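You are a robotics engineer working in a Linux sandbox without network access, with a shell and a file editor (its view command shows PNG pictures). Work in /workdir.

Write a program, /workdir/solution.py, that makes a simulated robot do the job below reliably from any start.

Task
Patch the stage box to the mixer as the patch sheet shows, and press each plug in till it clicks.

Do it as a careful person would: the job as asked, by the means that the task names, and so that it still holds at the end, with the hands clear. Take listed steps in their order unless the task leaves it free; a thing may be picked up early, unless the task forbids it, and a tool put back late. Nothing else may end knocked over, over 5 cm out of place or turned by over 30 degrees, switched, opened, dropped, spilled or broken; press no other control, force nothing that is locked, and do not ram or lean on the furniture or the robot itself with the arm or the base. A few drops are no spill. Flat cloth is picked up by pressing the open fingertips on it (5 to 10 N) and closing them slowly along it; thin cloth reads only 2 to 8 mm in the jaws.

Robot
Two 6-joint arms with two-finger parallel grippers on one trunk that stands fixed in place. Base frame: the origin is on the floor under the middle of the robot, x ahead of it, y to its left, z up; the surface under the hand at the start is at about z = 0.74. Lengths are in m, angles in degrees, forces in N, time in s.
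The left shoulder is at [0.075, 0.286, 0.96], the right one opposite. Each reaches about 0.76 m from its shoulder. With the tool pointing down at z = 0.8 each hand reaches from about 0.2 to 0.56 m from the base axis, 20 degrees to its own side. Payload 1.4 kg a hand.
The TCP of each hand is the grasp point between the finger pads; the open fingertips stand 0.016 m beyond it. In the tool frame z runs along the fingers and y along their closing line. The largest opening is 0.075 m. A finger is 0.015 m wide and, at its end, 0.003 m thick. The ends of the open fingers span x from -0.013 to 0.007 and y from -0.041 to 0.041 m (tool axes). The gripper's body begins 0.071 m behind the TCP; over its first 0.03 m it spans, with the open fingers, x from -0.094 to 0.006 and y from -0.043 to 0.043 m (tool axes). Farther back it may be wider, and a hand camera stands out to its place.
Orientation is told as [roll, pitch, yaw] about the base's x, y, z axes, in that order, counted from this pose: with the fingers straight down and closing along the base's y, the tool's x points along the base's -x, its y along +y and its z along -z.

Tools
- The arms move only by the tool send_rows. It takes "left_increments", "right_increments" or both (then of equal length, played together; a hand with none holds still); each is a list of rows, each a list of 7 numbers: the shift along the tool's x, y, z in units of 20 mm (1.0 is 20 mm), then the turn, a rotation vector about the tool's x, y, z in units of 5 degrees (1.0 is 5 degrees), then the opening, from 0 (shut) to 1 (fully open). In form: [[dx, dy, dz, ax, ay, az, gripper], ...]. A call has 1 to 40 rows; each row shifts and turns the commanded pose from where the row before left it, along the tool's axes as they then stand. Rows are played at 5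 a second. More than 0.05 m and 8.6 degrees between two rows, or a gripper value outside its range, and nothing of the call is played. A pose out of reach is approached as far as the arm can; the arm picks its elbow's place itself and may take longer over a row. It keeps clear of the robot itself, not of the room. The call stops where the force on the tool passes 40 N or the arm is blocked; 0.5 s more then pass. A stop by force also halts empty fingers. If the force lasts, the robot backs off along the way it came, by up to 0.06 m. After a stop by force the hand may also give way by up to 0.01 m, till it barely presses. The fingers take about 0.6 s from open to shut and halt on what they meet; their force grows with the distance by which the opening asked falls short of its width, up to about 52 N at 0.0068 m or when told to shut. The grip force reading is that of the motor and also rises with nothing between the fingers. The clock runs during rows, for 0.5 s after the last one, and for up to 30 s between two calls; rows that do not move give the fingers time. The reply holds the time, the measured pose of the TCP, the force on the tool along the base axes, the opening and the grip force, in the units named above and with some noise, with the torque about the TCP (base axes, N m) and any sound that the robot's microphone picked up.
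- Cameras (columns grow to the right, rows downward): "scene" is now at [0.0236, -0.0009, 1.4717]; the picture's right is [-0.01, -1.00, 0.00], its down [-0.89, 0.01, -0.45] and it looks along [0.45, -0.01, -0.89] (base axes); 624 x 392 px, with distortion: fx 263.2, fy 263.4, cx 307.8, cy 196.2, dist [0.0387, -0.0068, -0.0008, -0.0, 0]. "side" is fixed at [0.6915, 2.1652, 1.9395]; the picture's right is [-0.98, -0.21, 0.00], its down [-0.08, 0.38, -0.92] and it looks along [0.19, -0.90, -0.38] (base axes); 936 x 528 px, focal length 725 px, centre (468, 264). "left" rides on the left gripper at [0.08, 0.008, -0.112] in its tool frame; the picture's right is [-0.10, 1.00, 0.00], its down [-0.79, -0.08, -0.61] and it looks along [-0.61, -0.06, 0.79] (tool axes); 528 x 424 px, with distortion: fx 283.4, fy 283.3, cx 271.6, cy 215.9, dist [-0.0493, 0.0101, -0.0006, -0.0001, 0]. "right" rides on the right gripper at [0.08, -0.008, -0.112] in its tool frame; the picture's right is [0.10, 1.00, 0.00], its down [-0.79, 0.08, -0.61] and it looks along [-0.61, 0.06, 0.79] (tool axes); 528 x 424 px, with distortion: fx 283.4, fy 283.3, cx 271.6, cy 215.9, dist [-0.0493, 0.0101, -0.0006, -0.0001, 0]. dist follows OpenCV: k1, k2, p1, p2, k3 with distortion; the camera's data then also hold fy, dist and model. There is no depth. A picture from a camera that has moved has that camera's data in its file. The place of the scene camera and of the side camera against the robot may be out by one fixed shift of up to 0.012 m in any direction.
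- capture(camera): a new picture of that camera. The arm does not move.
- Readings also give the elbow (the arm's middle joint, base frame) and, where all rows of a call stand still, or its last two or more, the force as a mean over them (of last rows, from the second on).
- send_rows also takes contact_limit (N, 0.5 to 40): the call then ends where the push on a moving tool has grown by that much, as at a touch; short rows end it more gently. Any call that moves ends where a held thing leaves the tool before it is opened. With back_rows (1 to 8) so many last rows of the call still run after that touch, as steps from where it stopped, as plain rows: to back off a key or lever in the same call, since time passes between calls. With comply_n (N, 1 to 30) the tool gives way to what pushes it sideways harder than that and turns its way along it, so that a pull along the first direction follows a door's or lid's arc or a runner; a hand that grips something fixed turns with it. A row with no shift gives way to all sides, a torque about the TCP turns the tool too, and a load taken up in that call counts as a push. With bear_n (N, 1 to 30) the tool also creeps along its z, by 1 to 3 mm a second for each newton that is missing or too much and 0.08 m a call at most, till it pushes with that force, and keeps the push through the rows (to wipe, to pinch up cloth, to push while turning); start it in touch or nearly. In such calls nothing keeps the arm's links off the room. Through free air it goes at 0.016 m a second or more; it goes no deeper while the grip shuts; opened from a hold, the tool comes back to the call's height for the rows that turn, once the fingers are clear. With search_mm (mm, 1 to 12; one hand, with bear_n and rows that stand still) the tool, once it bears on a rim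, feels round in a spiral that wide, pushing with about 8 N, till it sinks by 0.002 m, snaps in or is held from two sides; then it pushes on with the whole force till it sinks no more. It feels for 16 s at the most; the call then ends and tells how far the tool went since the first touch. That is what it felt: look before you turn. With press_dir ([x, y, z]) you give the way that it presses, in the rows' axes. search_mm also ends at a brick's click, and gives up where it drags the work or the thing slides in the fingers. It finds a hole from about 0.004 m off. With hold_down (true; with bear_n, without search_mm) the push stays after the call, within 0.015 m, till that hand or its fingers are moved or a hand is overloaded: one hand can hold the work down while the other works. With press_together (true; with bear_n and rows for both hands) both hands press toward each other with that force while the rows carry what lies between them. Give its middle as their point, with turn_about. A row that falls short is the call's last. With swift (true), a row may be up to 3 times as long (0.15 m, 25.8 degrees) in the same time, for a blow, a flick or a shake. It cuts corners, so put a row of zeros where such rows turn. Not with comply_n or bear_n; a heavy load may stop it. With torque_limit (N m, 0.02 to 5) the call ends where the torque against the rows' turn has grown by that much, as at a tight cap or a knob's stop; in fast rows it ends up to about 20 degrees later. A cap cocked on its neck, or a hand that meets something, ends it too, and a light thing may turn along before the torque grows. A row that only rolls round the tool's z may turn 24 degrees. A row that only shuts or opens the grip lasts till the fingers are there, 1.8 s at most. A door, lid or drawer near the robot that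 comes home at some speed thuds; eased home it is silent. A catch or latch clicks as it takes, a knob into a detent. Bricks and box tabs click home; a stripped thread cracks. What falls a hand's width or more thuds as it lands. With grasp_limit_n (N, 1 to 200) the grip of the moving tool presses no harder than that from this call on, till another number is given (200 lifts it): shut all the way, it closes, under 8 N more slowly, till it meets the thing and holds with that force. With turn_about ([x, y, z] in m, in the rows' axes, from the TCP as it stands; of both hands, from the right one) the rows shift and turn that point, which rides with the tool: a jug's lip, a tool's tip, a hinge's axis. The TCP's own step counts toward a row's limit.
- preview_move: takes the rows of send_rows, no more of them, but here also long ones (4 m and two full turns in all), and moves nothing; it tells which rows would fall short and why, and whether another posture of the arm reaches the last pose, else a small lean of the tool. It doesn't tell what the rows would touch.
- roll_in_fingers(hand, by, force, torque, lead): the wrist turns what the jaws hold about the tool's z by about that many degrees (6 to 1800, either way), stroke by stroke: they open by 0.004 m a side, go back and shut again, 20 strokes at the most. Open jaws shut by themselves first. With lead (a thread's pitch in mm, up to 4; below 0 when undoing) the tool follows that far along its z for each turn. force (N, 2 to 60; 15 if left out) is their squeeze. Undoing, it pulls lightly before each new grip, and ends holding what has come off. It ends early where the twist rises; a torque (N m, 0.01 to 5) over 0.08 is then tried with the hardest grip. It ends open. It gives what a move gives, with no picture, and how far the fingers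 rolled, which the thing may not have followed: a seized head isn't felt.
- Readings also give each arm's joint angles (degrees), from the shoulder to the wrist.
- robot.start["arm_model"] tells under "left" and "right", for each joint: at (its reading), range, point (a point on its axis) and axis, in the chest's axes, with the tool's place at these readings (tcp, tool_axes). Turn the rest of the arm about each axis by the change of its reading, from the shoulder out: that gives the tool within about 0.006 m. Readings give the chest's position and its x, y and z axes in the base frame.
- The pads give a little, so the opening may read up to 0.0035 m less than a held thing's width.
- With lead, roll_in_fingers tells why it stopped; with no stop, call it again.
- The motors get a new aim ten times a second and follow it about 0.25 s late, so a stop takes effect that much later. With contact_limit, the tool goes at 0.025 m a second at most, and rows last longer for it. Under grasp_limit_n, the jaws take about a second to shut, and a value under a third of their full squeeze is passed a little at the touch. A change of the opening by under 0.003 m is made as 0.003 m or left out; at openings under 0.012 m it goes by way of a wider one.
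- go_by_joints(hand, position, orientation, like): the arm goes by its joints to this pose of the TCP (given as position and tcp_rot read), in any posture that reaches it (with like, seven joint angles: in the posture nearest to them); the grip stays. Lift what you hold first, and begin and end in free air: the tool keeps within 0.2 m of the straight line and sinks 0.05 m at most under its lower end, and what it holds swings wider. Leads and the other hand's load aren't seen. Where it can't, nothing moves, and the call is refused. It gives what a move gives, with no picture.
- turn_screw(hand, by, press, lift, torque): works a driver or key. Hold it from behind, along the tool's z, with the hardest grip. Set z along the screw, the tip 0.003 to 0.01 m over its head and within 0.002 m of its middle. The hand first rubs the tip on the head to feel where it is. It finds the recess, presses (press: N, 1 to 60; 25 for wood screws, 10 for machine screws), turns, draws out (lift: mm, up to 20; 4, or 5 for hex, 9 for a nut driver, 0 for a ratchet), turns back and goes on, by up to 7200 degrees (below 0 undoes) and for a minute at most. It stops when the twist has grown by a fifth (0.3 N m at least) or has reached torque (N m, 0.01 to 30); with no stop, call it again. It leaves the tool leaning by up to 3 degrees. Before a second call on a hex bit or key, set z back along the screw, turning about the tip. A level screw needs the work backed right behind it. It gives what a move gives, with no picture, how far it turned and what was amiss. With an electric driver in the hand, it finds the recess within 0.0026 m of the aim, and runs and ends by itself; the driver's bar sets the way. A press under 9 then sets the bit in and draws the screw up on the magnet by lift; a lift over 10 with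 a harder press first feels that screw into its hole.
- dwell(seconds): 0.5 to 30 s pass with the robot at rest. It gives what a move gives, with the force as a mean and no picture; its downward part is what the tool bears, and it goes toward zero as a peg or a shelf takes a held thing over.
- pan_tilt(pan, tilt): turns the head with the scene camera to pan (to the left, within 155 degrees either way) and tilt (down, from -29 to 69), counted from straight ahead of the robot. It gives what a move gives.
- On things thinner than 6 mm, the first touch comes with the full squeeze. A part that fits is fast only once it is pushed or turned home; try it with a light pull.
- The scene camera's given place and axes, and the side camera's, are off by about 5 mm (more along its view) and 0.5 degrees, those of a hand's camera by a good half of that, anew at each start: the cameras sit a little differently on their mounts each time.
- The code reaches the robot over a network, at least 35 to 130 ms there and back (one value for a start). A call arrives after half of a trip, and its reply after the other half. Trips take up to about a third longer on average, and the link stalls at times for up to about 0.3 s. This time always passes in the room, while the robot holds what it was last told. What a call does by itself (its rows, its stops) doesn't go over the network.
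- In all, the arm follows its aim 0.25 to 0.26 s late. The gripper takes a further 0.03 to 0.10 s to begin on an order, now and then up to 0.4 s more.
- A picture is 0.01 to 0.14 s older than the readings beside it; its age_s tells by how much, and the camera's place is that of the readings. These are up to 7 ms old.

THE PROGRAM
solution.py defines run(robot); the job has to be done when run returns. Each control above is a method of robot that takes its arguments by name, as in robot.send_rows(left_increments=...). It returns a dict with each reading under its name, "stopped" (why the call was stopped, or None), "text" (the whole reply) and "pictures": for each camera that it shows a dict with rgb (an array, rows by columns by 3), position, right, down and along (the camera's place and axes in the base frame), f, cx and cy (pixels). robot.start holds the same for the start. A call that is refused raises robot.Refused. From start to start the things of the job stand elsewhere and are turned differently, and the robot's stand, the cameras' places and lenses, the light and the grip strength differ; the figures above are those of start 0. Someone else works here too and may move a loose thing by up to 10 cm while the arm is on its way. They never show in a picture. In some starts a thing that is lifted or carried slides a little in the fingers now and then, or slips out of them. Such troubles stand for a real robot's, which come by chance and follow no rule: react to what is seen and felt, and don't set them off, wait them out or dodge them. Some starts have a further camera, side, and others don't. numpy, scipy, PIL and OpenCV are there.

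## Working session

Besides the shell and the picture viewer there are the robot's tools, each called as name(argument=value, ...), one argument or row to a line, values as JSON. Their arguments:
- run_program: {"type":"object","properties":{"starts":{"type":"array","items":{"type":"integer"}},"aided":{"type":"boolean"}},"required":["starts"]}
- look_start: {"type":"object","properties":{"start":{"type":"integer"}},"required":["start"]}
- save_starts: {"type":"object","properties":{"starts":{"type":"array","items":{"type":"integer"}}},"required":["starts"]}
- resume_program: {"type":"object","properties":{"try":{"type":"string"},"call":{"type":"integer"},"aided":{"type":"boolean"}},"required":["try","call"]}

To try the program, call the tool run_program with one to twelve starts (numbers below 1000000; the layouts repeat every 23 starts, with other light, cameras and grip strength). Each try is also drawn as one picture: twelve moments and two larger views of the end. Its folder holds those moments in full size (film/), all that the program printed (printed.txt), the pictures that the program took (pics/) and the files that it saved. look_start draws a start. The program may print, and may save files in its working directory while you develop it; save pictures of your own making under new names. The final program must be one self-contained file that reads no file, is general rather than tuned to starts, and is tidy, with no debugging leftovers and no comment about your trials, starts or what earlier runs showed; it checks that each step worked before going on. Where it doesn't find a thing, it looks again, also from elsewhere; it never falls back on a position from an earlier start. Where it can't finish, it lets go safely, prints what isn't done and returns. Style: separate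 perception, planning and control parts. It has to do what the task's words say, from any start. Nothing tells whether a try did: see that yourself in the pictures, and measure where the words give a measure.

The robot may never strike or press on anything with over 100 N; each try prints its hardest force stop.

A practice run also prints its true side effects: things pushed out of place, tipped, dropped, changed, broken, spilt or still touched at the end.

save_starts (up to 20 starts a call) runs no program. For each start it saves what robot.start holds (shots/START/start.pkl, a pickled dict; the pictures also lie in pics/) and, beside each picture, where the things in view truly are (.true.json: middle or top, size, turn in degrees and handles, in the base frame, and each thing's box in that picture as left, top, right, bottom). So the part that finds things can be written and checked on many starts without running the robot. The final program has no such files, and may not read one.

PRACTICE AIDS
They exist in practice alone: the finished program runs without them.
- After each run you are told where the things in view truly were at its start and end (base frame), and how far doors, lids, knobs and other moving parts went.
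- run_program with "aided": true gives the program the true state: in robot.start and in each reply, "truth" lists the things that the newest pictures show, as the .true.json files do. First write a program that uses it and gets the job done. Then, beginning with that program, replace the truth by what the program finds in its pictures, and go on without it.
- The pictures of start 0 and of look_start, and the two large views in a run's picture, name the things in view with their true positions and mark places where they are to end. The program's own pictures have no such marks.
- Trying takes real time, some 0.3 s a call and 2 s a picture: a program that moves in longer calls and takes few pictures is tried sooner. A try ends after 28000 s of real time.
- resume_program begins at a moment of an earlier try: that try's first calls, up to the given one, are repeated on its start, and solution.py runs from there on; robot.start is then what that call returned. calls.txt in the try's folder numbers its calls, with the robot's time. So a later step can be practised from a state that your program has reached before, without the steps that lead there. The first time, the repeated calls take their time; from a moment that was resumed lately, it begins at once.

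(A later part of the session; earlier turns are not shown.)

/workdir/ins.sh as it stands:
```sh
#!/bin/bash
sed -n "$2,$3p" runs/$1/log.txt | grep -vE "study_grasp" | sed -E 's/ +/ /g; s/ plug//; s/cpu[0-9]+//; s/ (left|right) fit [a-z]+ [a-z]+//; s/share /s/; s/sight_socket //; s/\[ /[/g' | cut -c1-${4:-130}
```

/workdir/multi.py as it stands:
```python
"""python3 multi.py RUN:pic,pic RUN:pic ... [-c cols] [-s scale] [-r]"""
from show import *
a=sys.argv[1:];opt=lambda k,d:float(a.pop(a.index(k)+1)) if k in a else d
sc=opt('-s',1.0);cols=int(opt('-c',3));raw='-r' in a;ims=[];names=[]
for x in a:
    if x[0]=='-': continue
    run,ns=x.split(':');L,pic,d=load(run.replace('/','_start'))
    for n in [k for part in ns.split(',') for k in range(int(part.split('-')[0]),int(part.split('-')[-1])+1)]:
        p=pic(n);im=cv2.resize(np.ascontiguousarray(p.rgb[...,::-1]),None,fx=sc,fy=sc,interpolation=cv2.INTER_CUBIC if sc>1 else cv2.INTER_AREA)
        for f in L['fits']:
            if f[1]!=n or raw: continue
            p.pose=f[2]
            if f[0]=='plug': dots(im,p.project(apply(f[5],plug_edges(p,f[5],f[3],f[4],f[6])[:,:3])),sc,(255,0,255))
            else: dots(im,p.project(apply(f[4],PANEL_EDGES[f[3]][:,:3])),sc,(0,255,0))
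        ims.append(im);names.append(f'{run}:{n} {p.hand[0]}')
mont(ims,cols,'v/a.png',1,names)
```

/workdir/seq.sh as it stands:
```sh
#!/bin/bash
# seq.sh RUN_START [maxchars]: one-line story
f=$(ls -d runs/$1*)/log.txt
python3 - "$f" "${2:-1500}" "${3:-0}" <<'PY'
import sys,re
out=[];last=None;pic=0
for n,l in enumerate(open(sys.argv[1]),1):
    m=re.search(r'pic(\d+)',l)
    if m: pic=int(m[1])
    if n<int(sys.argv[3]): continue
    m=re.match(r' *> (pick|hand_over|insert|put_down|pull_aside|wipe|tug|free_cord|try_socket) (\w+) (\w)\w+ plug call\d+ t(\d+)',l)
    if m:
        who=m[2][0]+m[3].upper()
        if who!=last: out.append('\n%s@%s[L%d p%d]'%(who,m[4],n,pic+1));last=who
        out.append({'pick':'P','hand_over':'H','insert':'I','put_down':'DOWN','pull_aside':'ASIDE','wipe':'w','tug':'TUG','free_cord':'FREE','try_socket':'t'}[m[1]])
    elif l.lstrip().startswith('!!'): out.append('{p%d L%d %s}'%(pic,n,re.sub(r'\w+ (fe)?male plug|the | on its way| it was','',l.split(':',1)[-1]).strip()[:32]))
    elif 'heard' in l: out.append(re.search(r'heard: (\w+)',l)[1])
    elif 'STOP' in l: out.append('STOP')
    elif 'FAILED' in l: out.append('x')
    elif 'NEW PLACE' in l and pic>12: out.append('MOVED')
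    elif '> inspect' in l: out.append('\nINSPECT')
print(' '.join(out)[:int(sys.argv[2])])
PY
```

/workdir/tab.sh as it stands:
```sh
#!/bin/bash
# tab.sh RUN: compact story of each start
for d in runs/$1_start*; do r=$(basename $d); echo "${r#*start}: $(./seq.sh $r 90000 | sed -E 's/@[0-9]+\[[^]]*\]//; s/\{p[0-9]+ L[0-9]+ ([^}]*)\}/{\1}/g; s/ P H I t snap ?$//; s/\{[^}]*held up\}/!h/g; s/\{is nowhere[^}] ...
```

run_program(
  starts=[47,48,49,51,52,53,54,55,56,57,58,60],
)

```text
start 47: the program ran to its end; ended at 1309 s after 920 calls; force stops 0; side effects: none; picture: runs/026_start47/film.png
truly, at the start (base frame, m): red lead middle [0.589, -0.496, 0.744]; red female plug middle [0.449, -0.459, 0.75], turned 80.0 degrees; red male plug middle [0.443, -0.509, 0.75], turned -73.0 degrees; blue lead middle [0.533, 0.068, 0.744]; blue female plug middle [0.389, 0.083, 0.75], turned -81.0 degrees; blue male plug middle [0.392, 0.033, 0.75], turned 77.0 degrees; yellow lead middle [0.57, 0.346, 0.744]; yellow female plug middle [0.428, 0.32, 0.75], turned 93.0 degrees; yellow male plug middle [0.444, 0.273, 0.75], turned -61.0 degrees; green lead middle [0.475, -0.419, 0.744]; green female plug middle [0.341, -0.368, 0.75], turned -147.0 degrees; green male plug middle [0.327, -0.416, 0.75], turned 146.0 degrees; orange lead middle [0.565, 0.151, 0.744]; orange female plug middle [0.422, 0.176, 0.75], turned 73.0 degrees; orange male plug middle [0.421, 0.126, 0.75], turned -81.0 degrees; six channel mixer middle [0.425, -0.16, 0.77], turned -90.0 degrees
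truly, at the end (base frame, m): red lead middle [0.611, -0.135, 0.834]; red female plug middle [0.603, -0.045, 0.817], turned -3.0 degrees; red male plug middle [0.492, -0.139, 0.816], turned 0.0 degrees; blue lead middle [0.591, -0.058, 0.845]; blue female plug middle [0.602, -0.088, 0.817], turned -1.0 degrees; blue male plug middle [0.491, -0.051, 0.816], turned 1.0 degrees; yellow lead middle [0.568, -0.142, 0.858]; yellow female plug middle [0.601, -0.131, 0.817], turned -1.0 degrees; yellow male plug middle [0.492, -0.27, 0.816], turned 1.0 degrees; green lead middle [0.543, -0.224, 0.872]; green female plug middle [0.597, -0.219, 0.818], turned -3.0 degrees; green male plug middle [0.493, -0.095, 0.817], turned 2.0 degrees; orange lead middle [0.565, -0.237, 0.829]; orange female plug middle [0.596, -0.264, 0.817], turned -2.0 degrees; orange male plug middle [0.491, -0.227, 0.816], turned 1.0 degrees; six channel mixer middle [0.425, -0.161, 0.77], turned -90.0 degrees
All leads are patched as the sheet shows.
SEATED 10 bM1

start 48: the program ran to its end; ended at 1553 s after 1050 calls; force stops 0; side effects: none; picture: runs/026_start48/film.png
truly, at the start (base frame, m): red lead middle [0.467, -0.35, 0.744]; red female plug middle [0.322, -0.355, 0.75], turned 69.0 degrees; red male plug middle [0.332, -0.404, 0.75], turned 95.0 degrees; blue lead middle [0.482, 0.205, 0.744]; blue female plug middle [0.339, 0.225, 0.75], turned 99.0 degrees; blue male plug middle [0.339, 0.175, 0.75], turned 76.0 degrees; yellow lead middle [0.399, 0.381, 0.744]; yellow female plug middle [0.261, 0.424, 0.75], turned 65.0 degrees; yellow male plug middle [0.253, 0.374, 0.75], turned -89.0 degrees; green lead middle [0.525, -0.319, 0.745]; green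 female plug middle [0.418, -0.223, 0.75], turned -124.0 degrees; green male plug middle [0.39, -0.26, 0.75], turned -70.0 degrees; orange lead middle [0.366, 0.262, 0.745]; orange female plug middle [0.253, 0.252, 0.75], turned -44.0 degrees; orange male plug middle [0.237, 0.204, 0.75], turned -105.0 degrees; six channel mixer middle [0.339, -0.008, 0.77], turned -92.0 degrees
truly, at the end (base frame, m): red lead middle [0.51, -0.006, 0.867]; red female plug middle [0.507, 0.1, 0.817], turned -1.0 degrees; red male plug middle [0.406, 0.011, 0.816], turned -2.0 degrees; blue lead middle [0.499, 0.107, 0.854]; blue female plug middle [0.508, 0.056, 0.817], turned 1.0 degrees; blue male plug middle [0.41, 0.1, 0.817], turned -2.0 degrees; yellow lead middle [0.482, -0.005, 0.866]; yellow female plug middle [0.508, 0.011, 0.817], turned 1.0 degrees; yellow male plug middle [0.402, -0.12, 0.816], turned -3.0 degrees; green lead middle [0.519, 0.017, 0.889]; green female plug middle [0.508, -0.076, 0.817], turned -1.0 degrees; green male plug middle [0.408, 0.055, 0.816], turned -3.0 degrees; orange lead middle [0.444, -0.105, 0.84]; orange female plug middle [0.508, -0.12, 0.819], turned 1.0 degrees; orange male plug middle [0.402, -0.077, 0.816], turned -3.0 degrees
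All leads are patched as the sheet shows.
SEATED 10 oM2 bM2

start 49: the program ran to its end; ended at 1379 s after 990 calls; force stops 0; side effects: none; picture: runs/026_start49/film.png
truly, at the start (base frame, m): red lead middle [0.448, -0.426, 0.744]; red female plug middle [0.312, -0.378, 0.75], turned 75.0 degrees; red male plug middle [0.302, -0.427, 0.75], turned -77.0 degrees; blue lead middle [0.57, 0.145, 0.744]; blue female plug middle [0.427, 0.173, 0.75], turned -86.0 degrees; blue male plug middle [0.425, 0.123, 0.75], turned 72.0 degrees; yellow lead middle [0.525, 0.449, 0.745]; yellow female plug middle [0.393, 0.387, 0.75], turned -54.0 degrees; yellow male plug middle [0.422, 0.345, 0.75], turned 25.0 degrees; green lead middle [0.578, -0.361, 0.744]; green female plug middle [0.467, -0.269, 0.75], turned -114.0 degrees; green male plug middle [0.441, -0.311, 0.75], turned -103.0 degrees; orange lead middle [0.438, 0.342, 0.744]; orange female plug middle [0.309, 0.276, 0.75], turned 127.0 degrees; orange male plug middle [0.337, 0.235, 0.75], turned 133.0 degrees; six channel mixer middle [0.394, -0.057, 0.77], turned -90.0 degrees
truly, at the end (base frame, m): red lead middle [0.582, -0.036, 0.87]; red female plug middle [0.568, 0.071, 0.817], turned -2.0 degrees; red male plug middle [0.461, -0.037, 0.816], turned -1.0 degrees; blue lead middle [0.557, 0.041, 0.842]; blue female plug middle [0.568, 0.027, 0.817], turned 1.0 degrees; blue male plug middle [0.461, 0.051, 0.816], turned 2.0 degrees; yellow lead middle [0.537, -0.083, 0.847]; yellow female plug middle [0.569, -0.017, 0.817], turned -1.0 degrees; yellow male plug middle [0.459, -0.169, 0.816], turned 0.0 degrees; green lead middle [0.502, -0.117, 0.876]; green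 female plug middle [0.568, -0.105, 0.818], turned -3.0 degrees; green male plug middle [0.461, 0.007, 0.816], turned 2.0 degrees; orange lead middle [0.523, -0.095, 0.824]; orange female plug middle [0.57, -0.149, 0.817], turned 1.0 degrees; orange male plug middle [0.459, -0.125, 0.819], turned 0.0 degrees; six channel mixer middle [0.394, -0.058, 0.77], turned -90.0 degrees
All leads are patched as the sheet shows.
SEATED 10 gM1

start 51: the program ran to its end; ended at 1553 s after 1102 calls; force stops 0; side effects: none; picture: runs/026_start51/film.png
truly, at the start (base frame, m): red lead middle [0.453, -0.503, 0.744]; red female plug middle [0.309, -0.493, 0.75], turned 85.0 degrees; red male plug middle [0.312, -0.543, 0.75], turned -63.0 degrees; blue lead middle [0.541, 0.019, 0.744]; blue female plug middle [0.41, 0.074, 0.75], turned 79.0 degrees; blue male plug middle [0.393, 0.027, 0.75], turned 128.0 degrees; yellow lead middle [0.415, 0.373, 0.744]; yellow female plug middle [0.283, 0.316, 0.75], turned 106.0 degrees; yellow male plug middle [0.309, 0.273, 0.75], turned -48.0 degrees; green lead middle [0.571, -0.388, 0.744]; green female plug middle [0.472, -0.355, 0.75], turned 66.0 degrees; green male plug middle [0.452, -0.401, 0.75], turned -101.0 degrees; orange lead middle [0.467, 0.099, 0.744]; orange female plug middle [0.341, 0.161, 0.75], turned 124.0 degrees; orange male plug middle [0.319, 0.116, 0.75], turned -118.0 degrees; six channel mixer middle [0.392, -0.153, 0.77], turned -89.0 degrees
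truly, at the end (base frame, m): red lead middle [0.568, -0.14, 0.843]; red female plug middle [0.558, -0.051, 0.817], turned 0.0 degrees; red male plug middle [0.457, -0.131, 0.816], turned 3.0 degrees; blue lead middle [0.527, -0.045, 0.811]; blue female plug middle [0.558, -0.094, 0.817], turned 2.0 degrees; blue male plug middle [0.456, -0.043, 0.816], turned 0.0 degrees; yellow lead middle [0.539, -0.147, 0.867]; yellow female plug middle [0.558, -0.139, 0.817], turned 1.0 degrees; yellow male plug middle [0.459, -0.262, 0.816], turned 2.0 degrees; green lead middle [0.563, -0.177, 0.892]; green female plug middle [0.559, -0.227, 0.817], turned -1.0 degrees; green male plug middle [0.457, -0.086, 0.816], turned 1.0 degrees; orange lead middle [0.565, -0.206, 0.842]; orange female plug middle [0.557, -0.27, 0.817], turned 0.0 degrees; orange male plug middle [0.459, -0.218, 0.816], turned 0.0 degrees; six channel mixer middle [0.392, -0.153, 0.77], turned -89.0 degrees
All leads are patched as the sheet shows.
SEATED 10 yM1 bM1

start 52: the program ran to its end; ended at 1444 s after 1021 calls; force stops 0; side effects: none; picture: runs/026_start52/film.png
truly, at the start (base frame, m): red lead middle [0.508, -0.355, 0.744]; red female plug middle [0.365, -0.377, 0.75], turned 103.0 degrees; red male plug middle [0.38, -0.425, 0.75], turned -49.0 degrees; blue lead middle [0.444, 0.155, 0.744]; blue female plug middle [0.302, 0.182, 0.75], turned -86.0 degrees; blue male plug middle [0.3, 0.132, 0.75], turned 72.0 degrees; yellow lead middle [0.478, 0.451, 0.744]; yellow female plug middle [0.344, 0.397, 0.75], turned 104.0 degrees; yellow male plug middle [0.369, 0.354, 0.75], turned -50.0 degrees; green lead middle [0.417, -0.307, 0.744]; green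 female plug middle [0.292, -0.271, 0.75], turned 74.0 degrees; green male plug middle [0.269, -0.315, 0.75], turned -140.0 degrees; orange lead middle [0.432, 0.257, 0.744]; orange female plug middle [0.291, 0.292, 0.75], turned 68.0 degrees; orange male plug middle [0.286, 0.242, 0.75], turned -86.0 degrees; six channel mixer middle [0.33, -0.058, 0.77], turned -88.0 degrees
truly, at the end (base frame, m): red lead middle [0.52, -0.042, 0.878]; red female plug middle [0.508, 0.05, 0.817], turned 0.0 degrees; red male plug middle [0.396, -0.035, 0.816], turned -1.0 degrees; blue lead middle [0.497, 0.048, 0.834]; blue female plug middle [0.508, 0.006, 0.817], turned 1.0 degrees; blue male plug middle [0.392, 0.054, 0.817], turned 4.0 degrees; yellow lead middle [0.516, -0.139, 0.883]; yellow female plug middle [0.507, -0.039, 0.819], turned -1.0 degrees; yellow male plug middle [0.399, -0.166, 0.816], turned 2.0 degrees; green lead middle [0.495, -0.048, 0.867]; green female plug middle [0.508, -0.126, 0.817], turned -1.0 degrees; green male plug middle [0.393, 0.01, 0.816], turned 1.0 degrees; orange lead middle [0.51, -0.114, 0.84]; orange female plug middle [0.508, -0.171, 0.817], turned 0.0 degrees; orange male plug middle [0.398, -0.122, 0.816], turned 1.0 degrees; six channel mixer middle [0.33, -0.058, 0.77], turned -88.0 degrees
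All leads are patched as the sheet shows.
SEATED 10 rM1

start 53: the program ran to its end; ended at 1264 s after 931 calls; force stops 0; side effects: none; picture: runs/026_start53/film.png
truly, at the start (base frame, m): red lead middle [0.586, -0.505, 0.744]; red female plug middle [0.456, -0.442, 0.75], turned 78.0 degrees; red male plug middle [0.441, -0.49, 0.75], turned -87.0 degrees; blue lead middle [0.561, 0.015, 0.744]; blue female plug middle [0.419, 0.042, 0.75], turned -87.0 degrees; blue male plug middle [0.416, -0.008, 0.75], turned 72.0 degrees; yellow lead middle [0.446, 0.349, 0.744]; yellow female plug middle [0.303, 0.324, 0.75], turned 92.0 degrees; yellow male plug middle [0.319, 0.277, 0.75], turned -62.0 degrees; green lead middle [0.474, -0.405, 0.744]; green female plug middle [0.348, -0.399, 0.75], turned 86.0 degrees; green male plug middle [0.333, -0.446, 0.75], turned -108.0 degrees; orange lead middle [0.485, 0.087, 0.744]; orange female plug middle [0.369, 0.153, 0.75], turned 69.0 degrees; orange male plug middle [0.339, 0.113, 0.75], turned -140.0 degrees; six channel mixer middle [0.385, -0.177, 0.77], turned -89.0 degrees
truly, at the end (base frame, m): red lead middle [0.586, -0.141, 0.843]; red female plug middle [0.576, -0.063, 0.817], turned -2.0 degrees; red male plug middle [0.451, -0.154, 0.817], turned 1.0 degrees; blue lead middle [0.542, -0.083, 0.837]; blue female plug middle [0.576, -0.107, 0.818], turned 1.0 degrees; blue male plug middle [0.451, -0.066, 0.817], turned 2.0 degrees; yellow lead middle [0.543, -0.163, 0.871]; yellow female plug middle [0.575, -0.15, 0.817], turned 0.0 degrees; yellow male plug middle [0.452, -0.286, 0.816], turned 1.0 degrees; green lead middle [0.575, -0.137, 0.882]; green female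 plug middle [0.575, -0.239, 0.817], turned -1.0 degrees; green male plug middle [0.45, -0.11, 0.816], turned 0.0 degrees; orange lead middle [0.563, -0.207, 0.869]; orange female plug middle [0.574, -0.283, 0.817], turned 0.0 degrees; orange male plug middle [0.452, -0.242, 0.816], turned 1.0 degrees; six channel mixer middle [0.385, -0.177, 0.77], turned -89.0 degrees
All leads are patched as the sheet shows.
SEATED 10

start 54: the program ran to its end; ended at 2101 s after 1490 calls; force stops 8, the hardest at 44 N; side effects: patch yellow lead female is still touched; patch yellow lead is still touched; picture: runs/026_start54/film.png
truly, at the start (base frame, m): red lead middle [0.459, -0.421, 0.745]; red female plug middle [0.32, -0.449, 0.75], turned 93.0 degrees; red male plug middle [0.332, -0.497, 0.75], turned 120.0 degrees; blue lead middle [0.375, 0.161, 0.744]; blue female plug middle [0.233, 0.131, 0.75], turned -65.0 degrees; blue male plug middle [0.25, 0.084, 0.75], turned 97.0 degrees; yellow lead middle [0.469, 0.324, 0.746]; yellow female plug middle [0.333, 0.371, 0.75], turned -100.0 degrees; yellow male plug middle [0.323, 0.325, 0.75], turned -84.0 degrees; green lead middle [0.43, -0.351, 0.745]; green female plug middle [0.285, -0.336, 0.75], turned -90.0 degrees; green male plug middle [0.289, -0.386, 0.75], turned 95.0 degrees; orange lead middle [0.45, 0.276, 0.744]; orange female plug middle [0.307, 0.243, 0.75], turned -68.0 degrees; orange male plug middle [0.327, 0.199, 0.75], turned -65.0 degrees; six channel mixer middle [0.279, -0.116, 0.77], turned -94.0 degrees
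truly, at the end (base frame, m): red lead middle [0.409, -0.107, 0.845]; red female plug middle [0.434, -0.064, 0.817], turned 1.0 degrees; red male plug middle [0.367, -0.169, 0.802], turned 90.0 degrees; blue lead middle [0.446, -0.034, 0.813]; blue female plug middle [0.434, -0.108, 0.817], turned 1.0 degrees; blue male plug middle [0.352, -0.011, 0.816], turned -4.0 degrees; yellow lead middle [0.325, -0.239, 0.853]; yellow female plug middle [0.419, -0.138, 0.996], turned -17.0 degrees; yellow male plug middle [0.372, -0.365, 0.75], turned 62.0 degrees; green lead middle [0.371, -0.194, 0.865]; green female plug middle [0.435, -0.241, 0.817], turned 0.0 degrees; green male plug middle [0.349, -0.055, 0.816], turned -3.0 degrees; orange lead middle [0.437, -0.23, 0.841]; orange female plug middle [0.435, -0.284, 0.818], turned 2.0 degrees; orange male plug middle [0.34, -0.186, 0.816], turned -5.0 degrees; stage box middle [0.419, -0.174, 0.766], turned -89.0 degrees
TIME UP
SEATED 9 gM3 yM4 rF8 rM2

start 55: the program ran to its end; ended at 1855 s after 1199 calls; force stops 0; side effects: none; picture: runs/026_start55/film.png
truly, at the start (base frame, m): red lead middle [0.556, -0.413, 0.745]; red female plug middle [0.412, -0.411, 0.75], turned 79.0 degrees; red male plug middle [0.418, -0.46, 0.75], turned 96.0 degrees; blue lead middle [0.608, 0.044, 0.744]; blue female plug middle [0.494, 0.129, 0.75], turned -175.0 degrees; blue male plug middle [0.467, 0.087, 0.75], turned 169.0 degrees; yellow lead middle [0.598, 0.305, 0.744]; yellow female plug middle [0.461, 0.353, 0.75], turned 63.0 degrees; yellow male plug middle [0.452, 0.304, 0.75], turned -91.0 degrees; green lead middle [0.587, -0.351, 0.745]; green female plug middle [0.45, -0.303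, 0.75], turned -105.0 degrees; green male plug middle [0.443, -0.351, 0.75], turned -94.0 degrees; orange lead middle [0.486, 0.215, 0.744]; orange female plug middle [0.341, 0.22, 0.75], turned 80.0 degrees; orange male plug middle [0.347, 0.17, 0.75], turned -74.0 degrees; six channel mixer middle [0.374, -0.116, 0.77], turned -88.0 degrees
truly, at the end (base frame, m): red lead middle [0.548, -0.107, 0.869]; red female plug middle [0.558, 0.0, 0.817], turned 0.0 degrees; red male plug middle [0.439, -0.091, 0.816], turned 3.0 degrees; blue lead middle [0.53, -0.018, 0.841]; blue female plug middle [0.558, -0.044, 0.817], turned 3.0 degrees; blue male plug middle [0.436, -0.003, 0.816], turned 2.0 degrees; yellow lead middle [0.533, -0.115, 0.871]; yellow female plug middle [0.558, -0.088, 0.817], turned 1.0 degrees; yellow male plug middle [0.444, -0.223, 0.816], turned 4.0 degrees; green lead middle [0.573, -0.065, 0.86]; green female plug middle [0.558, -0.173, 0.819], turned 0.0 degrees; green male plug middle [0.484, -0.13, 0.766], turned -66.0 degrees; orange lead middle [0.537, -0.127, 0.87]; orange female plug middle [0.558, -0.22, 0.817], turned 1.0 degrees; orange male plug middle [0.443, -0.179, 0.816], turned 4.0 degrees; six channel mixer middle [0.374, -0.116, 0.77], turned -88.0 degrees
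Not done: the green male plug is not in mixer socket 2
SEATED 9 gM12 rM2

start 56: the program ran to its end; ended at 1279 s after 926 calls; force stops 0; side effects: none; picture: runs/026_start56/film.png
truly, at the start (base frame, m): red lead middle [0.592, -0.473, 0.744]; red female plug middle [0.448, -0.472, 0.75], turned 94.0 degrees; red male plug middle [0.455, -0.522, 0.75], turned -58.0 degrees; blue lead middle [0.491, 0.094, 0.744]; blue female plug middle [0.347, 0.079, 0.75], turned -69.0 degrees; blue male plug middle [0.359, 0.031, 0.75], turned 89.0 degrees; yellow lead middle [0.498, 0.295, 0.744]; yellow female plug middle [0.354, 0.285, 0.75], turned 86.0 degrees; yellow male plug middle [0.364, 0.236, 0.75], turned -68.0 degrees; green lead middle [0.504, -0.391, 0.744]; green female plug middle [0.361, -0.368, 0.75], turned -84.0 degrees; green male plug middle [0.36, -0.418, 0.75], turned -73.0 degrees; orange lead middle [0.528, 0.196, 0.744]; orange female plug middle [0.384, 0.183, 0.75], turned 87.0 degrees; orange male plug middle [0.395, 0.135, 0.75], turned -67.0 degrees; six channel mixer middle [0.368, -0.156, 0.77], turned -91.0 degrees
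truly, at the end (base frame, m): red lead middle [0.55, -0.149, 0.874]; red female plug middle [0.537, -0.048, 0.817], turned -1.0 degrees; red male plug middle [0.435, -0.135, 0.816], turned -2.0 degrees; blue lead middle [0.518, -0.064, 0.848]; blue female plug middle [0.537, -0.092, 0.817], turned 0.0 degrees; blue male plug middle [0.436, -0.048, 0.817], turned 2.0 degrees; yellow lead middle [0.527, -0.161, 0.872]; yellow female plug middle [0.537, -0.136, 0.817], turned 0.0 degrees; yellow male plug middle [0.432, -0.267, 0.816], turned -2.0 degrees; green lead middle [0.475, -0.225, 0.875]; green female plug middle [0.536, -0.224, 0.817], turned -2.0 degrees; green male plug middle [0.434, -0.091, 0.816], turned -1.0 degrees; orange lead middle [0.555, -0.224, 0.854]; orange female plug middle [0.535, -0.268, 0.818], turned 0.0 degrees; orange male plug middle [0.433, -0.223, 0.816], turned -2.0 degrees; six channel mixer middle [0.368, -0.156, 0.77], turned -91.0 degrees
All leads are patched as the sheet shows.
SEATED 10 oM1 bM1

start 57: the program ran to its end; ended at 1613 s after 1146 calls; force stops 0; side effects: none; picture: runs/026_start57/film.png
truly, at the start (base frame, m): red lead middle [0.495, -0.366, 0.745]; red female plug middle [0.352, -0.38, 0.75], turned 20.0 degrees; red male plug middle [0.363, -0.429, 0.75], turned -75.0 degrees; blue lead middle [0.458, 0.128, 0.744]; blue female plug middle [0.329, 0.186, 0.75], turned -171.0 degrees; blue male plug middle [0.31, 0.14, 0.75], turned 127.0 degrees; yellow lead middle [0.568, 0.398, 0.744]; yellow female plug middle [0.424, 0.386, 0.75], turned 102.0 degrees; yellow male plug middle [0.435, 0.338, 0.75], turned 14.0 degrees; green lead middle [0.427, -0.321, 0.744];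 green female plug middle [0.312, -0.234, 0.75], turned -116.0 degrees; green male plug middle [0.286, -0.278, 0.75], turned -70.0 degrees; orange lead middle [0.427, 0.321, 0.744]; orange female plug middle [0.283, 0.307, 0.75], turned -79.0 degrees; orange male plug middle [0.295, 0.258, 0.75], turned -71.0 degrees; six channel mixer middle [0.379, -0.046, 0.77], turned -92.0 degrees
truly, at the end (base frame, m): red lead middle [0.563, -0.039, 0.841]; red female plug middle [0.558, 0.05, 0.817], turned -1.0 degrees; red male plug middle [0.446, -0.026, 0.816], turned -2.0 degrees; blue lead middle [0.531, 0.064, 0.82]; blue female plug middle [0.558, 0.006, 0.817], turned 1.0 degrees; blue male plug middle [0.45, 0.063, 0.817], turned -2.0 degrees; yellow lead middle [0.543, -0.077, 0.859]; yellow female plug middle [0.558, -0.038, 0.817], turned -2.0 degrees; yellow male plug middle [0.441, -0.158, 0.816], turned 0.0 degrees; green lead middle [0.487, -0.119, 0.862]; green female plug middle [0.558, -0.126, 0.817], turned -2.0 degrees; green male plug middle [0.447, 0.018, 0.816], turned -3.0 degrees; orange lead middle [0.463, -0.108, 0.847]; orange female plug middle [0.558, -0.17, 0.817], turned 0.0 degrees; orange male plug middle [0.443, -0.114, 0.816], turned -2.0 degrees
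All leads are patched as the sheet shows.
SEATED 10 oF3

start 58: the program ran to its end; ended at 2106 s after 1221 calls; force stops 0; side effects: none; picture: runs/026_start58/film.png
truly, at the start (base frame, m): red lead middle [0.542, -0.479, 0.744]; red female plug middle [0.398, -0.475, 0.75], turned 93.0 degrees; red male plug middle [0.403, -0.525, 0.75], turned -60.0 degrees; blue lead middle [0.529, 0.032, 0.745]; blue female plug middle [0.374, 0.061, 0.75], turned 78.0 degrees; blue male plug middle [0.401, 0.017, 0.75], turned 66.0 degrees; yellow lead middle [0.407, 0.329, 0.744]; yellow female plug middle [0.27, 0.281, 0.75], turned 102.0 degrees; yellow male plug middle [0.294, 0.237, 0.75], turned -52.0 degrees; green lead middle [0.385, -0.356, 0.744]; green female plug middle [0.242, -0.374, 0.75], turned -69.0 degrees; green male plug middle [0.255, -0.422, 0.75], turned -60.0 degrees; orange lead middle [0.544, 0.083, 0.745]; orange female plug middle [0.433, 0.169, 0.75], turned -117.0 degrees; orange male plug middle [0.404, 0.134, 0.75], turned 68.0 degrees; six channel mixer middle [0.329, -0.159, 0.77], turned -85.0 degrees
truly, at the end (base frame, m): red lead middle [0.519, -0.136, 0.877]; red female plug middle [0.507, -0.05, 0.817], turned -1.0 degrees; red male plug middle [0.393, -0.131, 0.816], turned 6.0 degrees; blue lead middle [0.56, -0.141, 0.813]; blue female plug middle [0.508, -0.095, 0.817], turned 0.0 degrees; blue male plug middle [0.548, -0.099, 0.774], turned -35.0 degrees; yellow lead middle [0.505, -0.235, 0.901]; yellow female plug middle [0.507, -0.138, 0.817], turned 1.0 degrees; yellow male plug middle [0.405, -0.263, 0.816], turned 6.0 degrees; green lead middle [0.434, -0.221, 0.853]; green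 female plug middle [0.508, -0.226, 0.817], turned -2.0 degrees; green male plug middle [0.389, -0.087, 0.816], turned 4.0 degrees; orange lead middle [0.513, -0.199, 0.856]; orange female plug middle [0.508, -0.27, 0.817], turned 0.0 degrees; orange male plug middle [0.401, -0.218, 0.816], turned 5.0 degrees; six channel mixer middle [0.329, -0.159, 0.77], turned -85.0 degrees
TIME UP
SEATED 9 yF3 bM8

start 60: the program ran to its end; ended at 2057 s after 1392 calls; force stops 1, the hardest at 40 N; side effects: none; picture: runs/026_start60/film.png
truly, at the start (base frame, m): red lead middle [0.459, -0.347, 0.745]; red female plug middle [0.316, -0.329, 0.75], turned 81.0 degrees; red male plug middle [0.316, -0.378, 0.75], turned 96.0 degrees; blue lead middle [0.489, 0.232, 0.744]; blue female plug middle [0.345, 0.244, 0.75], turned -80.0 degrees; blue male plug middle [0.348, 0.194, 0.75], turned 78.0 degrees; yellow lead middle [0.544, 0.443, 0.747]; yellow female plug middle [0.417, 0.488, 0.75], turned -29.0 degrees; yellow male plug middle [0.398, 0.445, 0.75], turned 83.0 degrees; green lead middle [0.546, -0.284, 0.745]; green female plug middle [0.408, -0.233, 0.75], turned -100.0 degrees; green male plug middle [0.402, -0.284, 0.75], turned -116.0 degrees; orange lead middle [0.519, 0.365, 0.745]; orange female plug middle [0.376, 0.359, 0.75], turned 101.0 degrees; orange male plug middle [0.384, 0.311, 0.75], turned 97.0 degrees; six channel mixer middle [0.378, 0.003, 0.77], turned -91.0 degrees
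truly, at the end (base frame, m): red lead middle [0.543, -0.005, 0.87]; red female plug middle [0.566, 0.114, 0.817], turned -3.0 degrees; red male plug middle [0.444, 0.023, 0.816], turned -1.0 degrees; blue lead middle [0.545, 0.101, 0.833]; blue female plug middle [0.566, 0.071, 0.817], turned -1.0 degrees; blue male plug middle [0.446, 0.111, 0.817], turned 1.0 degrees; yellow lead middle [0.525, 0.011, 0.856]; yellow female plug middle [0.565, 0.027, 0.817], turned -1.0 degrees; yellow male plug middle [0.441, -0.108, 0.817], turned 1.0 degrees; green lead middle [0.593, -0.1, 0.838]; green female plug middle [0.561, -0.061, 0.817], turned -2.0 degrees; green male plug middle [0.489, -0.216, 0.752], turned -57.0 degrees; orange lead middle [0.501, -0.135, 0.826]; orange female plug middle [0.559, -0.106, 0.817], turned -1.0 degrees; orange male plug middle [0.442, -0.064, 0.816], turned 1.0 degrees
Not done: the green male plug is not in mixer socket 2
SEATED 9 oF2 oM1 gM14
```

```bash
cd /workdir; ./tab.sh 026 44 14
```

```text
47:  gF:PHHIt. bF oF oM yF rF rM:PHHIt. yM bM:P!ePASIDE gM IN:SPECT!?!? 
48:  gF bF oF oM:Px!gPASIDEP!lPHHIt. yF:PHHIt. rF rM:PHHIt. yM bM:PH!?H!?HIt. gM IN:SPECT!?!? 
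49:  gF bF oF oM yF rF:PHItt. rM yM:PASIDEPHHIt. bM gM:PHthudx!hPHHIt. IN:SPECT!?!? 
51:  gF:PHHIt. bF oF oM:PHHHIt. yF rF:PHItt. rM:PHHIt. yM:PHI!?HHIt. bM:P!lPHHHIt. gM IN:SPECT!?!? 
52:  gF:PHHIt. bF:PHHIt. oF:PHHHIt. oM yF rF rM:PSTOPxTUG!e yM bM gM:PHHHIt. IN:SPECT!?!? 
53:  gF:PHHIt. bF oF oM yF rF:PHIt.x rM:PHHIt. yM bM gM IN:SPECT!?!? 
54:  gF:PHHIt. bF:PHHIt. oF oM yF rF:PHIt!wIt!wIt!wDOWNPH!lH!lHH!mDOWN!?H!?HIt rM:PH!mHH!?Itt yM:PH!mHSTOPxxx!hPthudMOVED!l bM gM:P!ePH!ePH!ePHHIt. yM:PpopIttSTOPtSTOPSTOPtSTOPSTOPtSTOPSTOPt!i 
55:  gF:PHHIt. bF oF oM yF rF rM:PHx!hFREExHx!hFREETUGHIt. yM bM gM:P!nP!nP!nP!nP!nP!nP!nP!nP!nP!nP!nP!n IN:SPECT!e!? 
56:  gF:PHHIt. bF oF oM:PHI!?HHIt. yF rF:PHIttt. rM yM bM:P!l gM IN:SPECT!?!? 
57:  gF:PHHIt. bF oF:PH!?H!?H!lDOWN rF rM yF oF oM:PHItttt. yM bM:PHHHIt. gM IN:SPECT!?!? 
58:  gF:PHHIt. bF oF oM yF:PH!lH!?H!lDOWNx rF:PHIt.x rM yF:PHItt. yM bM:P!nP!nP!n gM:PHHIt. bM:P!nP!nP!nP!nP!nP!?!? 
60:  gF bF:PHIt.x oF oM:PHI!?HHIt. yF:PHHIt. rF:PHItSTOPt. rM yM bM gM:P!eP!nP!nPx!gP!nPxTUGx!eP!lPSTOPx!gP!lP!e IN:SPECT!? oF:P!lP!lP IN:SPECT!?PIpoptSTOPt. 
```

```bash
cd /workdir && for s in 55 58 60; do echo == $s; grep -nE "scan .*(gm|bm)\[|> (pick|insert) " runs/026_start$s/log.txt | sed -E 's/ +/ /g; s/ plug call[0-9]+//; s/cpu[0-9]+//' | awk -v s=$s '{ if ($0 ~ /scan/) { pat=(s==58)?"bm":"gm"; i=index($0,pat"["); if(i) print $3, substr($0,i,20)} else print $3,$4,$5,$6 }' | tr '\n' ';' | cut -c1-1500; echo; done; cat where.py
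```

```text
== 55
pic14 gm[ 440 -349 753];green female t148 ;pic20 gm[ 441 -350 751] gf;green female t223 ;blue female t268 ;blue female t310 ;orange female t357 ;orange female t403 ;orange male t457 ;orange male t540 ;yellow female t595 ;yellow female t634 ;red female t676 ;pic96 gm[ 439 -354 750];red female t722 ;red male t781 ;pic111 gm[ 433 -297 752];red male t901 ;yellow male t961 ;yellow male t1016 ;blue male t1057 ;blue male t1100 ;green male t1153 ;green male t1205 ;green male t1260 ;green male t1314 ;green male t1373 ;green male t1421 ;green male t1474 ;green male t1528 ;green male t1592 ;green male t1648 ;green male t1706 ;green male t1764 ;

== 58
pic14 bm[389 17 752] bf[36;green female t144 ;green female t220 ;blue female t280 ;pic38 bm[390 18 750] bf[36;blue female t332 ;orange female t377 ;pic52 bm[382 8 751];orange female t422 ;orange male t474 ;pic66 bm[455 9 768];orange male t526 ;yellow female t572 ;red female t672 ;red female t724 ;red male t785 ;red male t842 ;yellow female t900 ;yellow female t968 ;yellow male t1051 ;yellow male t1105 ;blue male t1158 ;blue male t1242 ;blue male t1328 ;green male t1424 ;green male t1504 ;blue male t1561 ;blue male t1652 ;pic220 bm[460 -20 847];blue male t1742 ;blue male t1847 ;blue male t1929 ;blue male t2019 ;

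== 60
pic15 gm[ 390 -296 751];green female t137 ;pic16 gm[ 392 -297 747] gf;green female t191 ;blue female t244 ;blue female t291 ;orange female t352 ;orange female t399 ;orange male t449 ;orange male t529 ;orange male t610 ;yellow female t658 ;yellow female t754 ;red female t812 ;pic102 gm[ 379 -306 751];red female t857 ;red male t964 ;red male t1012 ;yellow male t1059 ;yellow male t1112 ;blue male t1161 ;blue male t1245 ;green male t1305 ;pic174 gm[ 483 -163 752];pic175 gm[ 483 -163 752];green male t1337 ;green male t1398 ;green male t1456 ;green male t1483 ;green male t1541 ;green male t1581 ;pic219 gm[ 475 -172 752];pic220 gm[ 484 -176 751];green male t1617 ;pic223 gm[ 479 -172 754];green male t1642 ;pic226 gm[ 481 -172 753];green male t1663 ;pic229 gm[ 481 -171 749];green male t1689 ;pic237 gm[ 475 -179 751];green male t1765 ;pic244 gm[ 484 -175 749];orange female t1903 ;orange female t1912 ;orange female t1923 ;orange female t1935 ;orange female t1946 ;

"""python3 where.py RUN x y z from to [count]: the pictures that show a point best"""
from show import *
a=sys.argv[1:];ims=[];names=[]
for x in a:
    run,pt,rng,cnt=x.split(':');L,pic,d=load(run.replace('/','_start'));pt=np.array(eval(pt))/1000;lo,hi=map(int,rng.split('-'))
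    c=[]
    for n in range(lo,min(hi,max(L['pics']))+1):
        m=L['pics'][n];q=apply(inverse(m['pose']),pt);px=q[:2]/q[2]*m['focal']+m['centre']
        if q[2]>0 and 40<px[0]<490 and 40<px[1]<330: c.append((n,px))
    for n,px in c[:int(cnt)]:
        p=pic(n);x0,y0=np.clip(px.astype(int),(80,80),(448,344))
        ims.append(cv2.resize(np.ascontiguousarray(p.rgb[y0-80:y0+80,x0-80:x0+80,::-1]),None,fx=2,fy=2,interpolation=cv2.INTER_CUBIC));names.append(f'{run}:{n}')
mont(ims,5,'v/a.png',1,names)
```

```bash
cd /workdir && python3 where.py 026/55:484,-130,766:150-260:5 026/58:548,-99,774:190-300:5 026/60:489,-216,752:260-330:5
```

```text
(no output)
```

View /workdir/v/a.png

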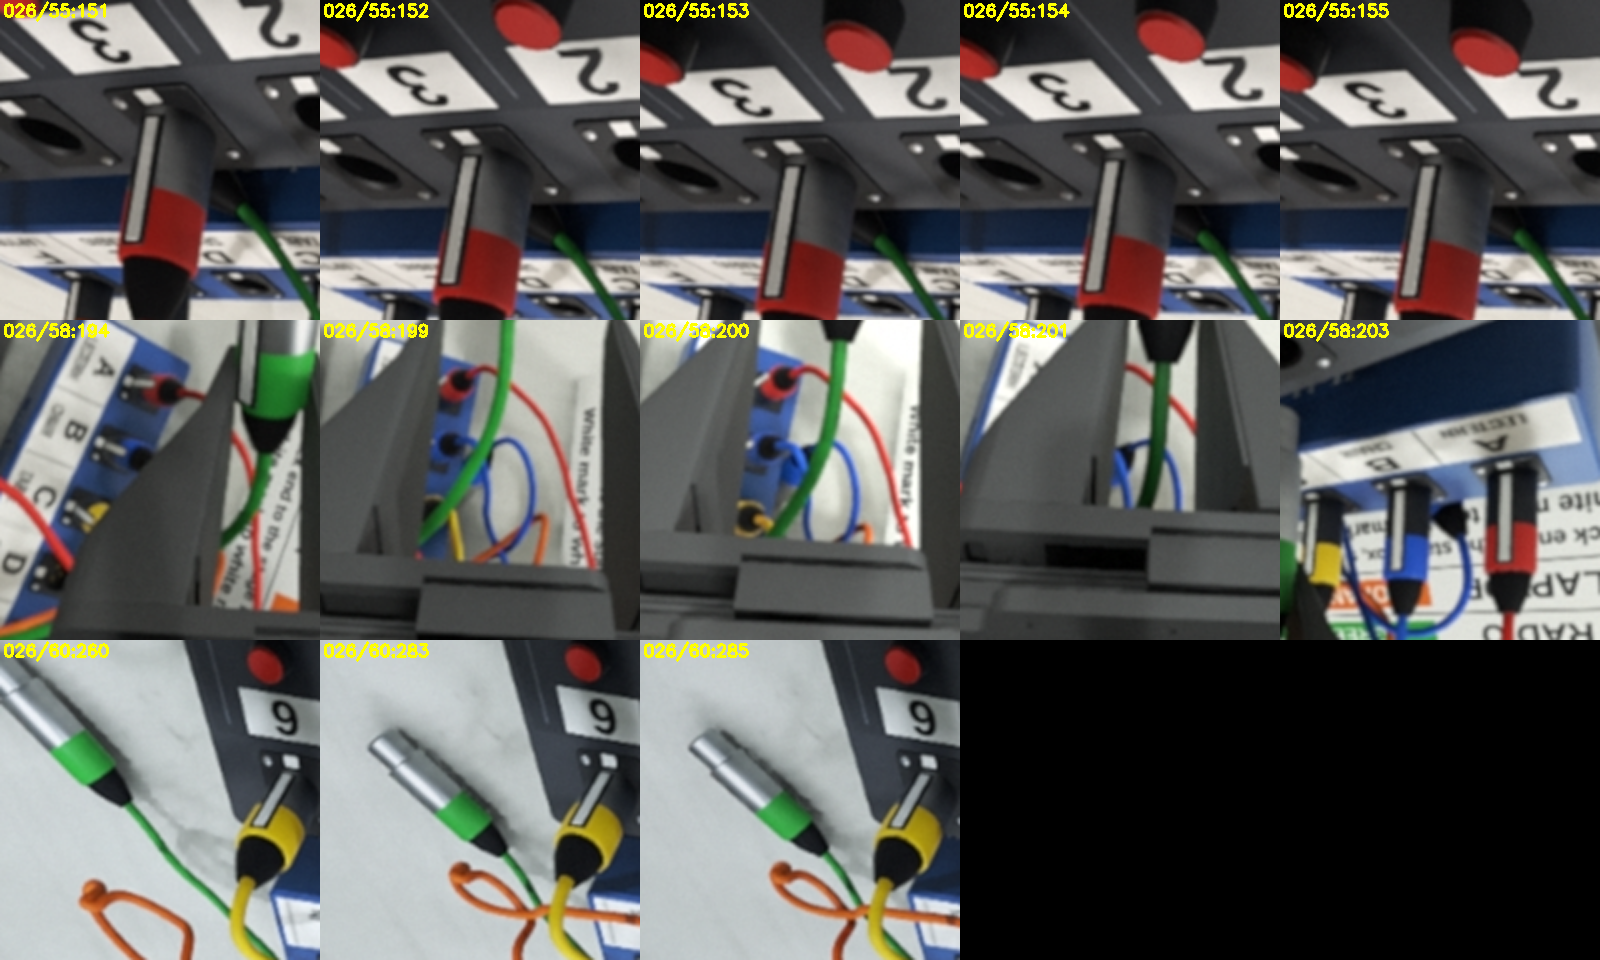

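```bash
cd /workdir && python3 multi.py 026/55:96,111 026/58:52,66 026/60:102,130 -s 0.9 -c 3; ./seq.sh 026_start54 3000 | cut -c1-700
```

```text
gF@143[L39 p18] P H H I t snap 
bF@263[L108 p36] P H H I t snap 
oF@384[L178 p54] P H I t snap 
oM@475[L243 p68] P H I t snap 
yF@585[L330 p85] P H I t snap 
rF@675[L388 p99] P H I t {p109 L425 stage box is not where} I t {p112 L436 stage box is not where} I t {p115 L447 stage box is not where} DOWN P H {p124 L490 is no longer before right hand} H {p127 L499 is no longer before right hand} H H {p134 L520 left hand missed} DOWN {p134 L523 no place to put plug down} H {p135 L529 left hand cannot reach its place} H I t snap 
rM@1073[L589 p148] P H {p155 L677 left hand missed} H H {p161 L694 right hand does not see} I t t 
yM@1292[L818 p179] P H {p185 L849 right hand missed} H STOP x x x {p185 L861 left arm was held up} P thud MOVED {p188 L911 is no longer where} 
bM@1407[L913 p189] P H I t snap 
gM@1539[L993 p203] P {p208 L1061 is not in right hand} P H {p214 L1094 is not in right hand} P H {p218 L1127 is not in right hand} P H H I t snap 
yM@1860[L1217 p237] P pop I t t STOP t STOP STOP t STOP STOP t STOP STOP t {p278 L1491 does not go in} H H {p283 L1508 !! TIME UP} {p283 L1509 !! SEATED 9 gM3 yM4 rF8 rM2}
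```

View /workdir/v/a.png

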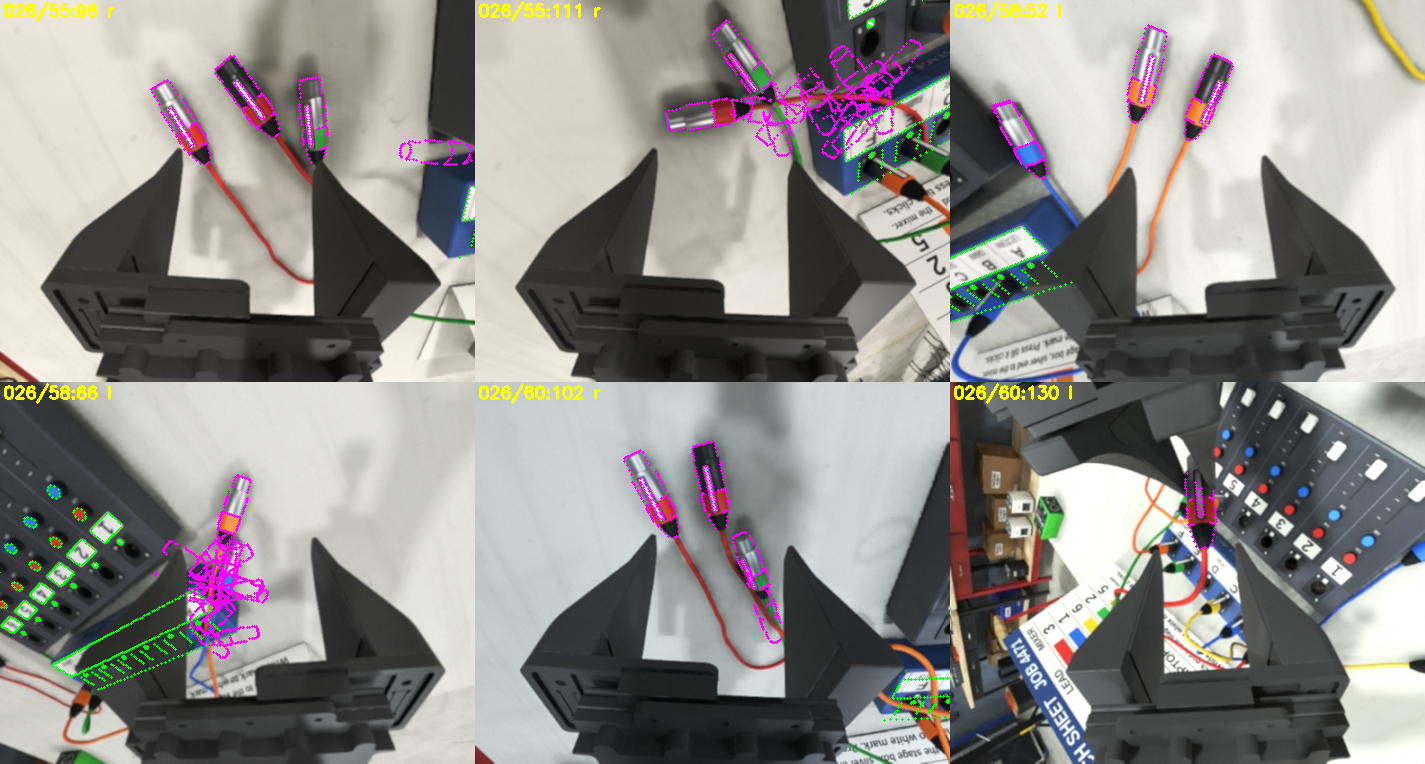

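```bash
cd /workdir && sed -n '404,450p' runs/026_start54/log.txt | grep -v settle | cut -c1-170 | sed -E 's/ +/ /g'; python3 multi.py 026/54:103,105,107,109,112,124,127,133,134,154,155,185 -s 0.75 -c 4
```

```text
 pic101 right fit red female share 0.94 n80 sc2.3 fr0.32 st1 [-0.1 -0.4 -0.3 -0.2 -0.3 -0.5] 
 study_grasp right N9 b125 f-4 w18.6
> hand_over red female plug call497 t698 cpu117
 next_hand_over R36 b45 f-15 at [ 337. -220. 960.] gap 7
 study_grasp right N9 b125 f-4 w18.6
 pic104 left fit red female share 0.95 n72 sc3.9 fr0.11 st1 [-0.7 -0.7 6.1 -0.9 -2.1 -0.3] 
 pic105 left fit red female share 0.96 n66 sc3.9 fr0.12 st1 [ 2.7 -0. -1.4 -0.9 -3.1 -0.1] 
 pic106 left fit red female share 0.96 n74 sc3.8 fr0.17 st1 [-1.1 0.8 -1.4 1. 2.8 0.7] 
 study_grasp left R37 b48 f-16 w18.6
> insert red female plug call514 t720 cpu118
 pic107 left fit red female share 0.89 n67 sc3.6 fr0.24 st1 [-0.1 -0.2 0.1 -0.4 0.5 -0. ] 
 study_grasp left R37 b48 f-15 w18.6
 > try_socket red female plug call529 t743 cpu121
 pic108 left fit red female share 0.91 n54 sc3.3 fr0.29 st1 [-0.6 0.2 -0.6 1.1 2.5 -0.6] 
 study_grasp left R37 b51 f-15 w18.6
 pic108 stage box share 0.68 n121/177 [ 4.5 0.5 -4.5 0.8 -0.9 1.1]
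 > find_panel_again ('stage box',) call530 t743 cpu121
 add_sight pic109 left stage box s0.80 [ 471.5 -111.8 791.4] 
!! red female plug: the stage box is not where it was
> recover red female plug call536 t752 cpu123
> insert red female plug call536 t752 cpu123
 pic110 left fit red female share 0.91 n71 sc3.3 fr0.26 st1 [ 0.9 -0.3 0.5 -1. -2. 0.4] 
 study_grasp left R37 b49 f-15 w18.6
 > try_socket red female plug call546 t767 cpu125
 pic111 left fit red female share 0.91 n55 sc3.3 fr0.30 st1 [-0.8 0.3 -0.3 0.9 1.7 -0.4] 
 study_grasp left R37 b51 f-15 w18.6
 pic111 stage box share 0.69 n123/179 [ 4.4 0.6 -4.4 0.6 -0.9 1. ]
 > find_panel_again ('stage box',) call547 t767 cpu125
 add_sight pic112 left stage box s0.80 [ 471.7 -111.8 791.6] 
!! red female plug: the stage box is not where it was
> recover red female plug call553 t776 cpu128
> insert red female plug call553 t776 cpu128
 pic113 left fit red female share 0.90 n72 sc3.3 fr0.24 st1 [ 0.9 -0.4 0.4 -0.9 -1.6 0.4] 
 study_grasp left R37 b49 f-15 w18.6
 > try_socket red female plug call563 t790 cpu130
 pic114 left fit red female share 0.90 n54 sc3.3 fr0.29 st1 [-0.7 0.3 -0.3 0.8 1.4 -0.4] 
 study_grasp left R37 b51 f-15 w18.6
 pic114 stage box share 0.67 n113/169 [ 4.1 0.2 -4.3 0.6 -0.8 0.9]
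 > find_panel_again ('stage box',) call564 t790 cpu130
 add_sight pic115 left stage box s0.78 [ 471.6 -111.2 791.2] 
!! red female plug: the stage box is not where it was
> recover red female plug call569 t798 cpu134
> put_down red female plug call569 t798 cpu134
> pick red female plug call579 t813 cpu134
```

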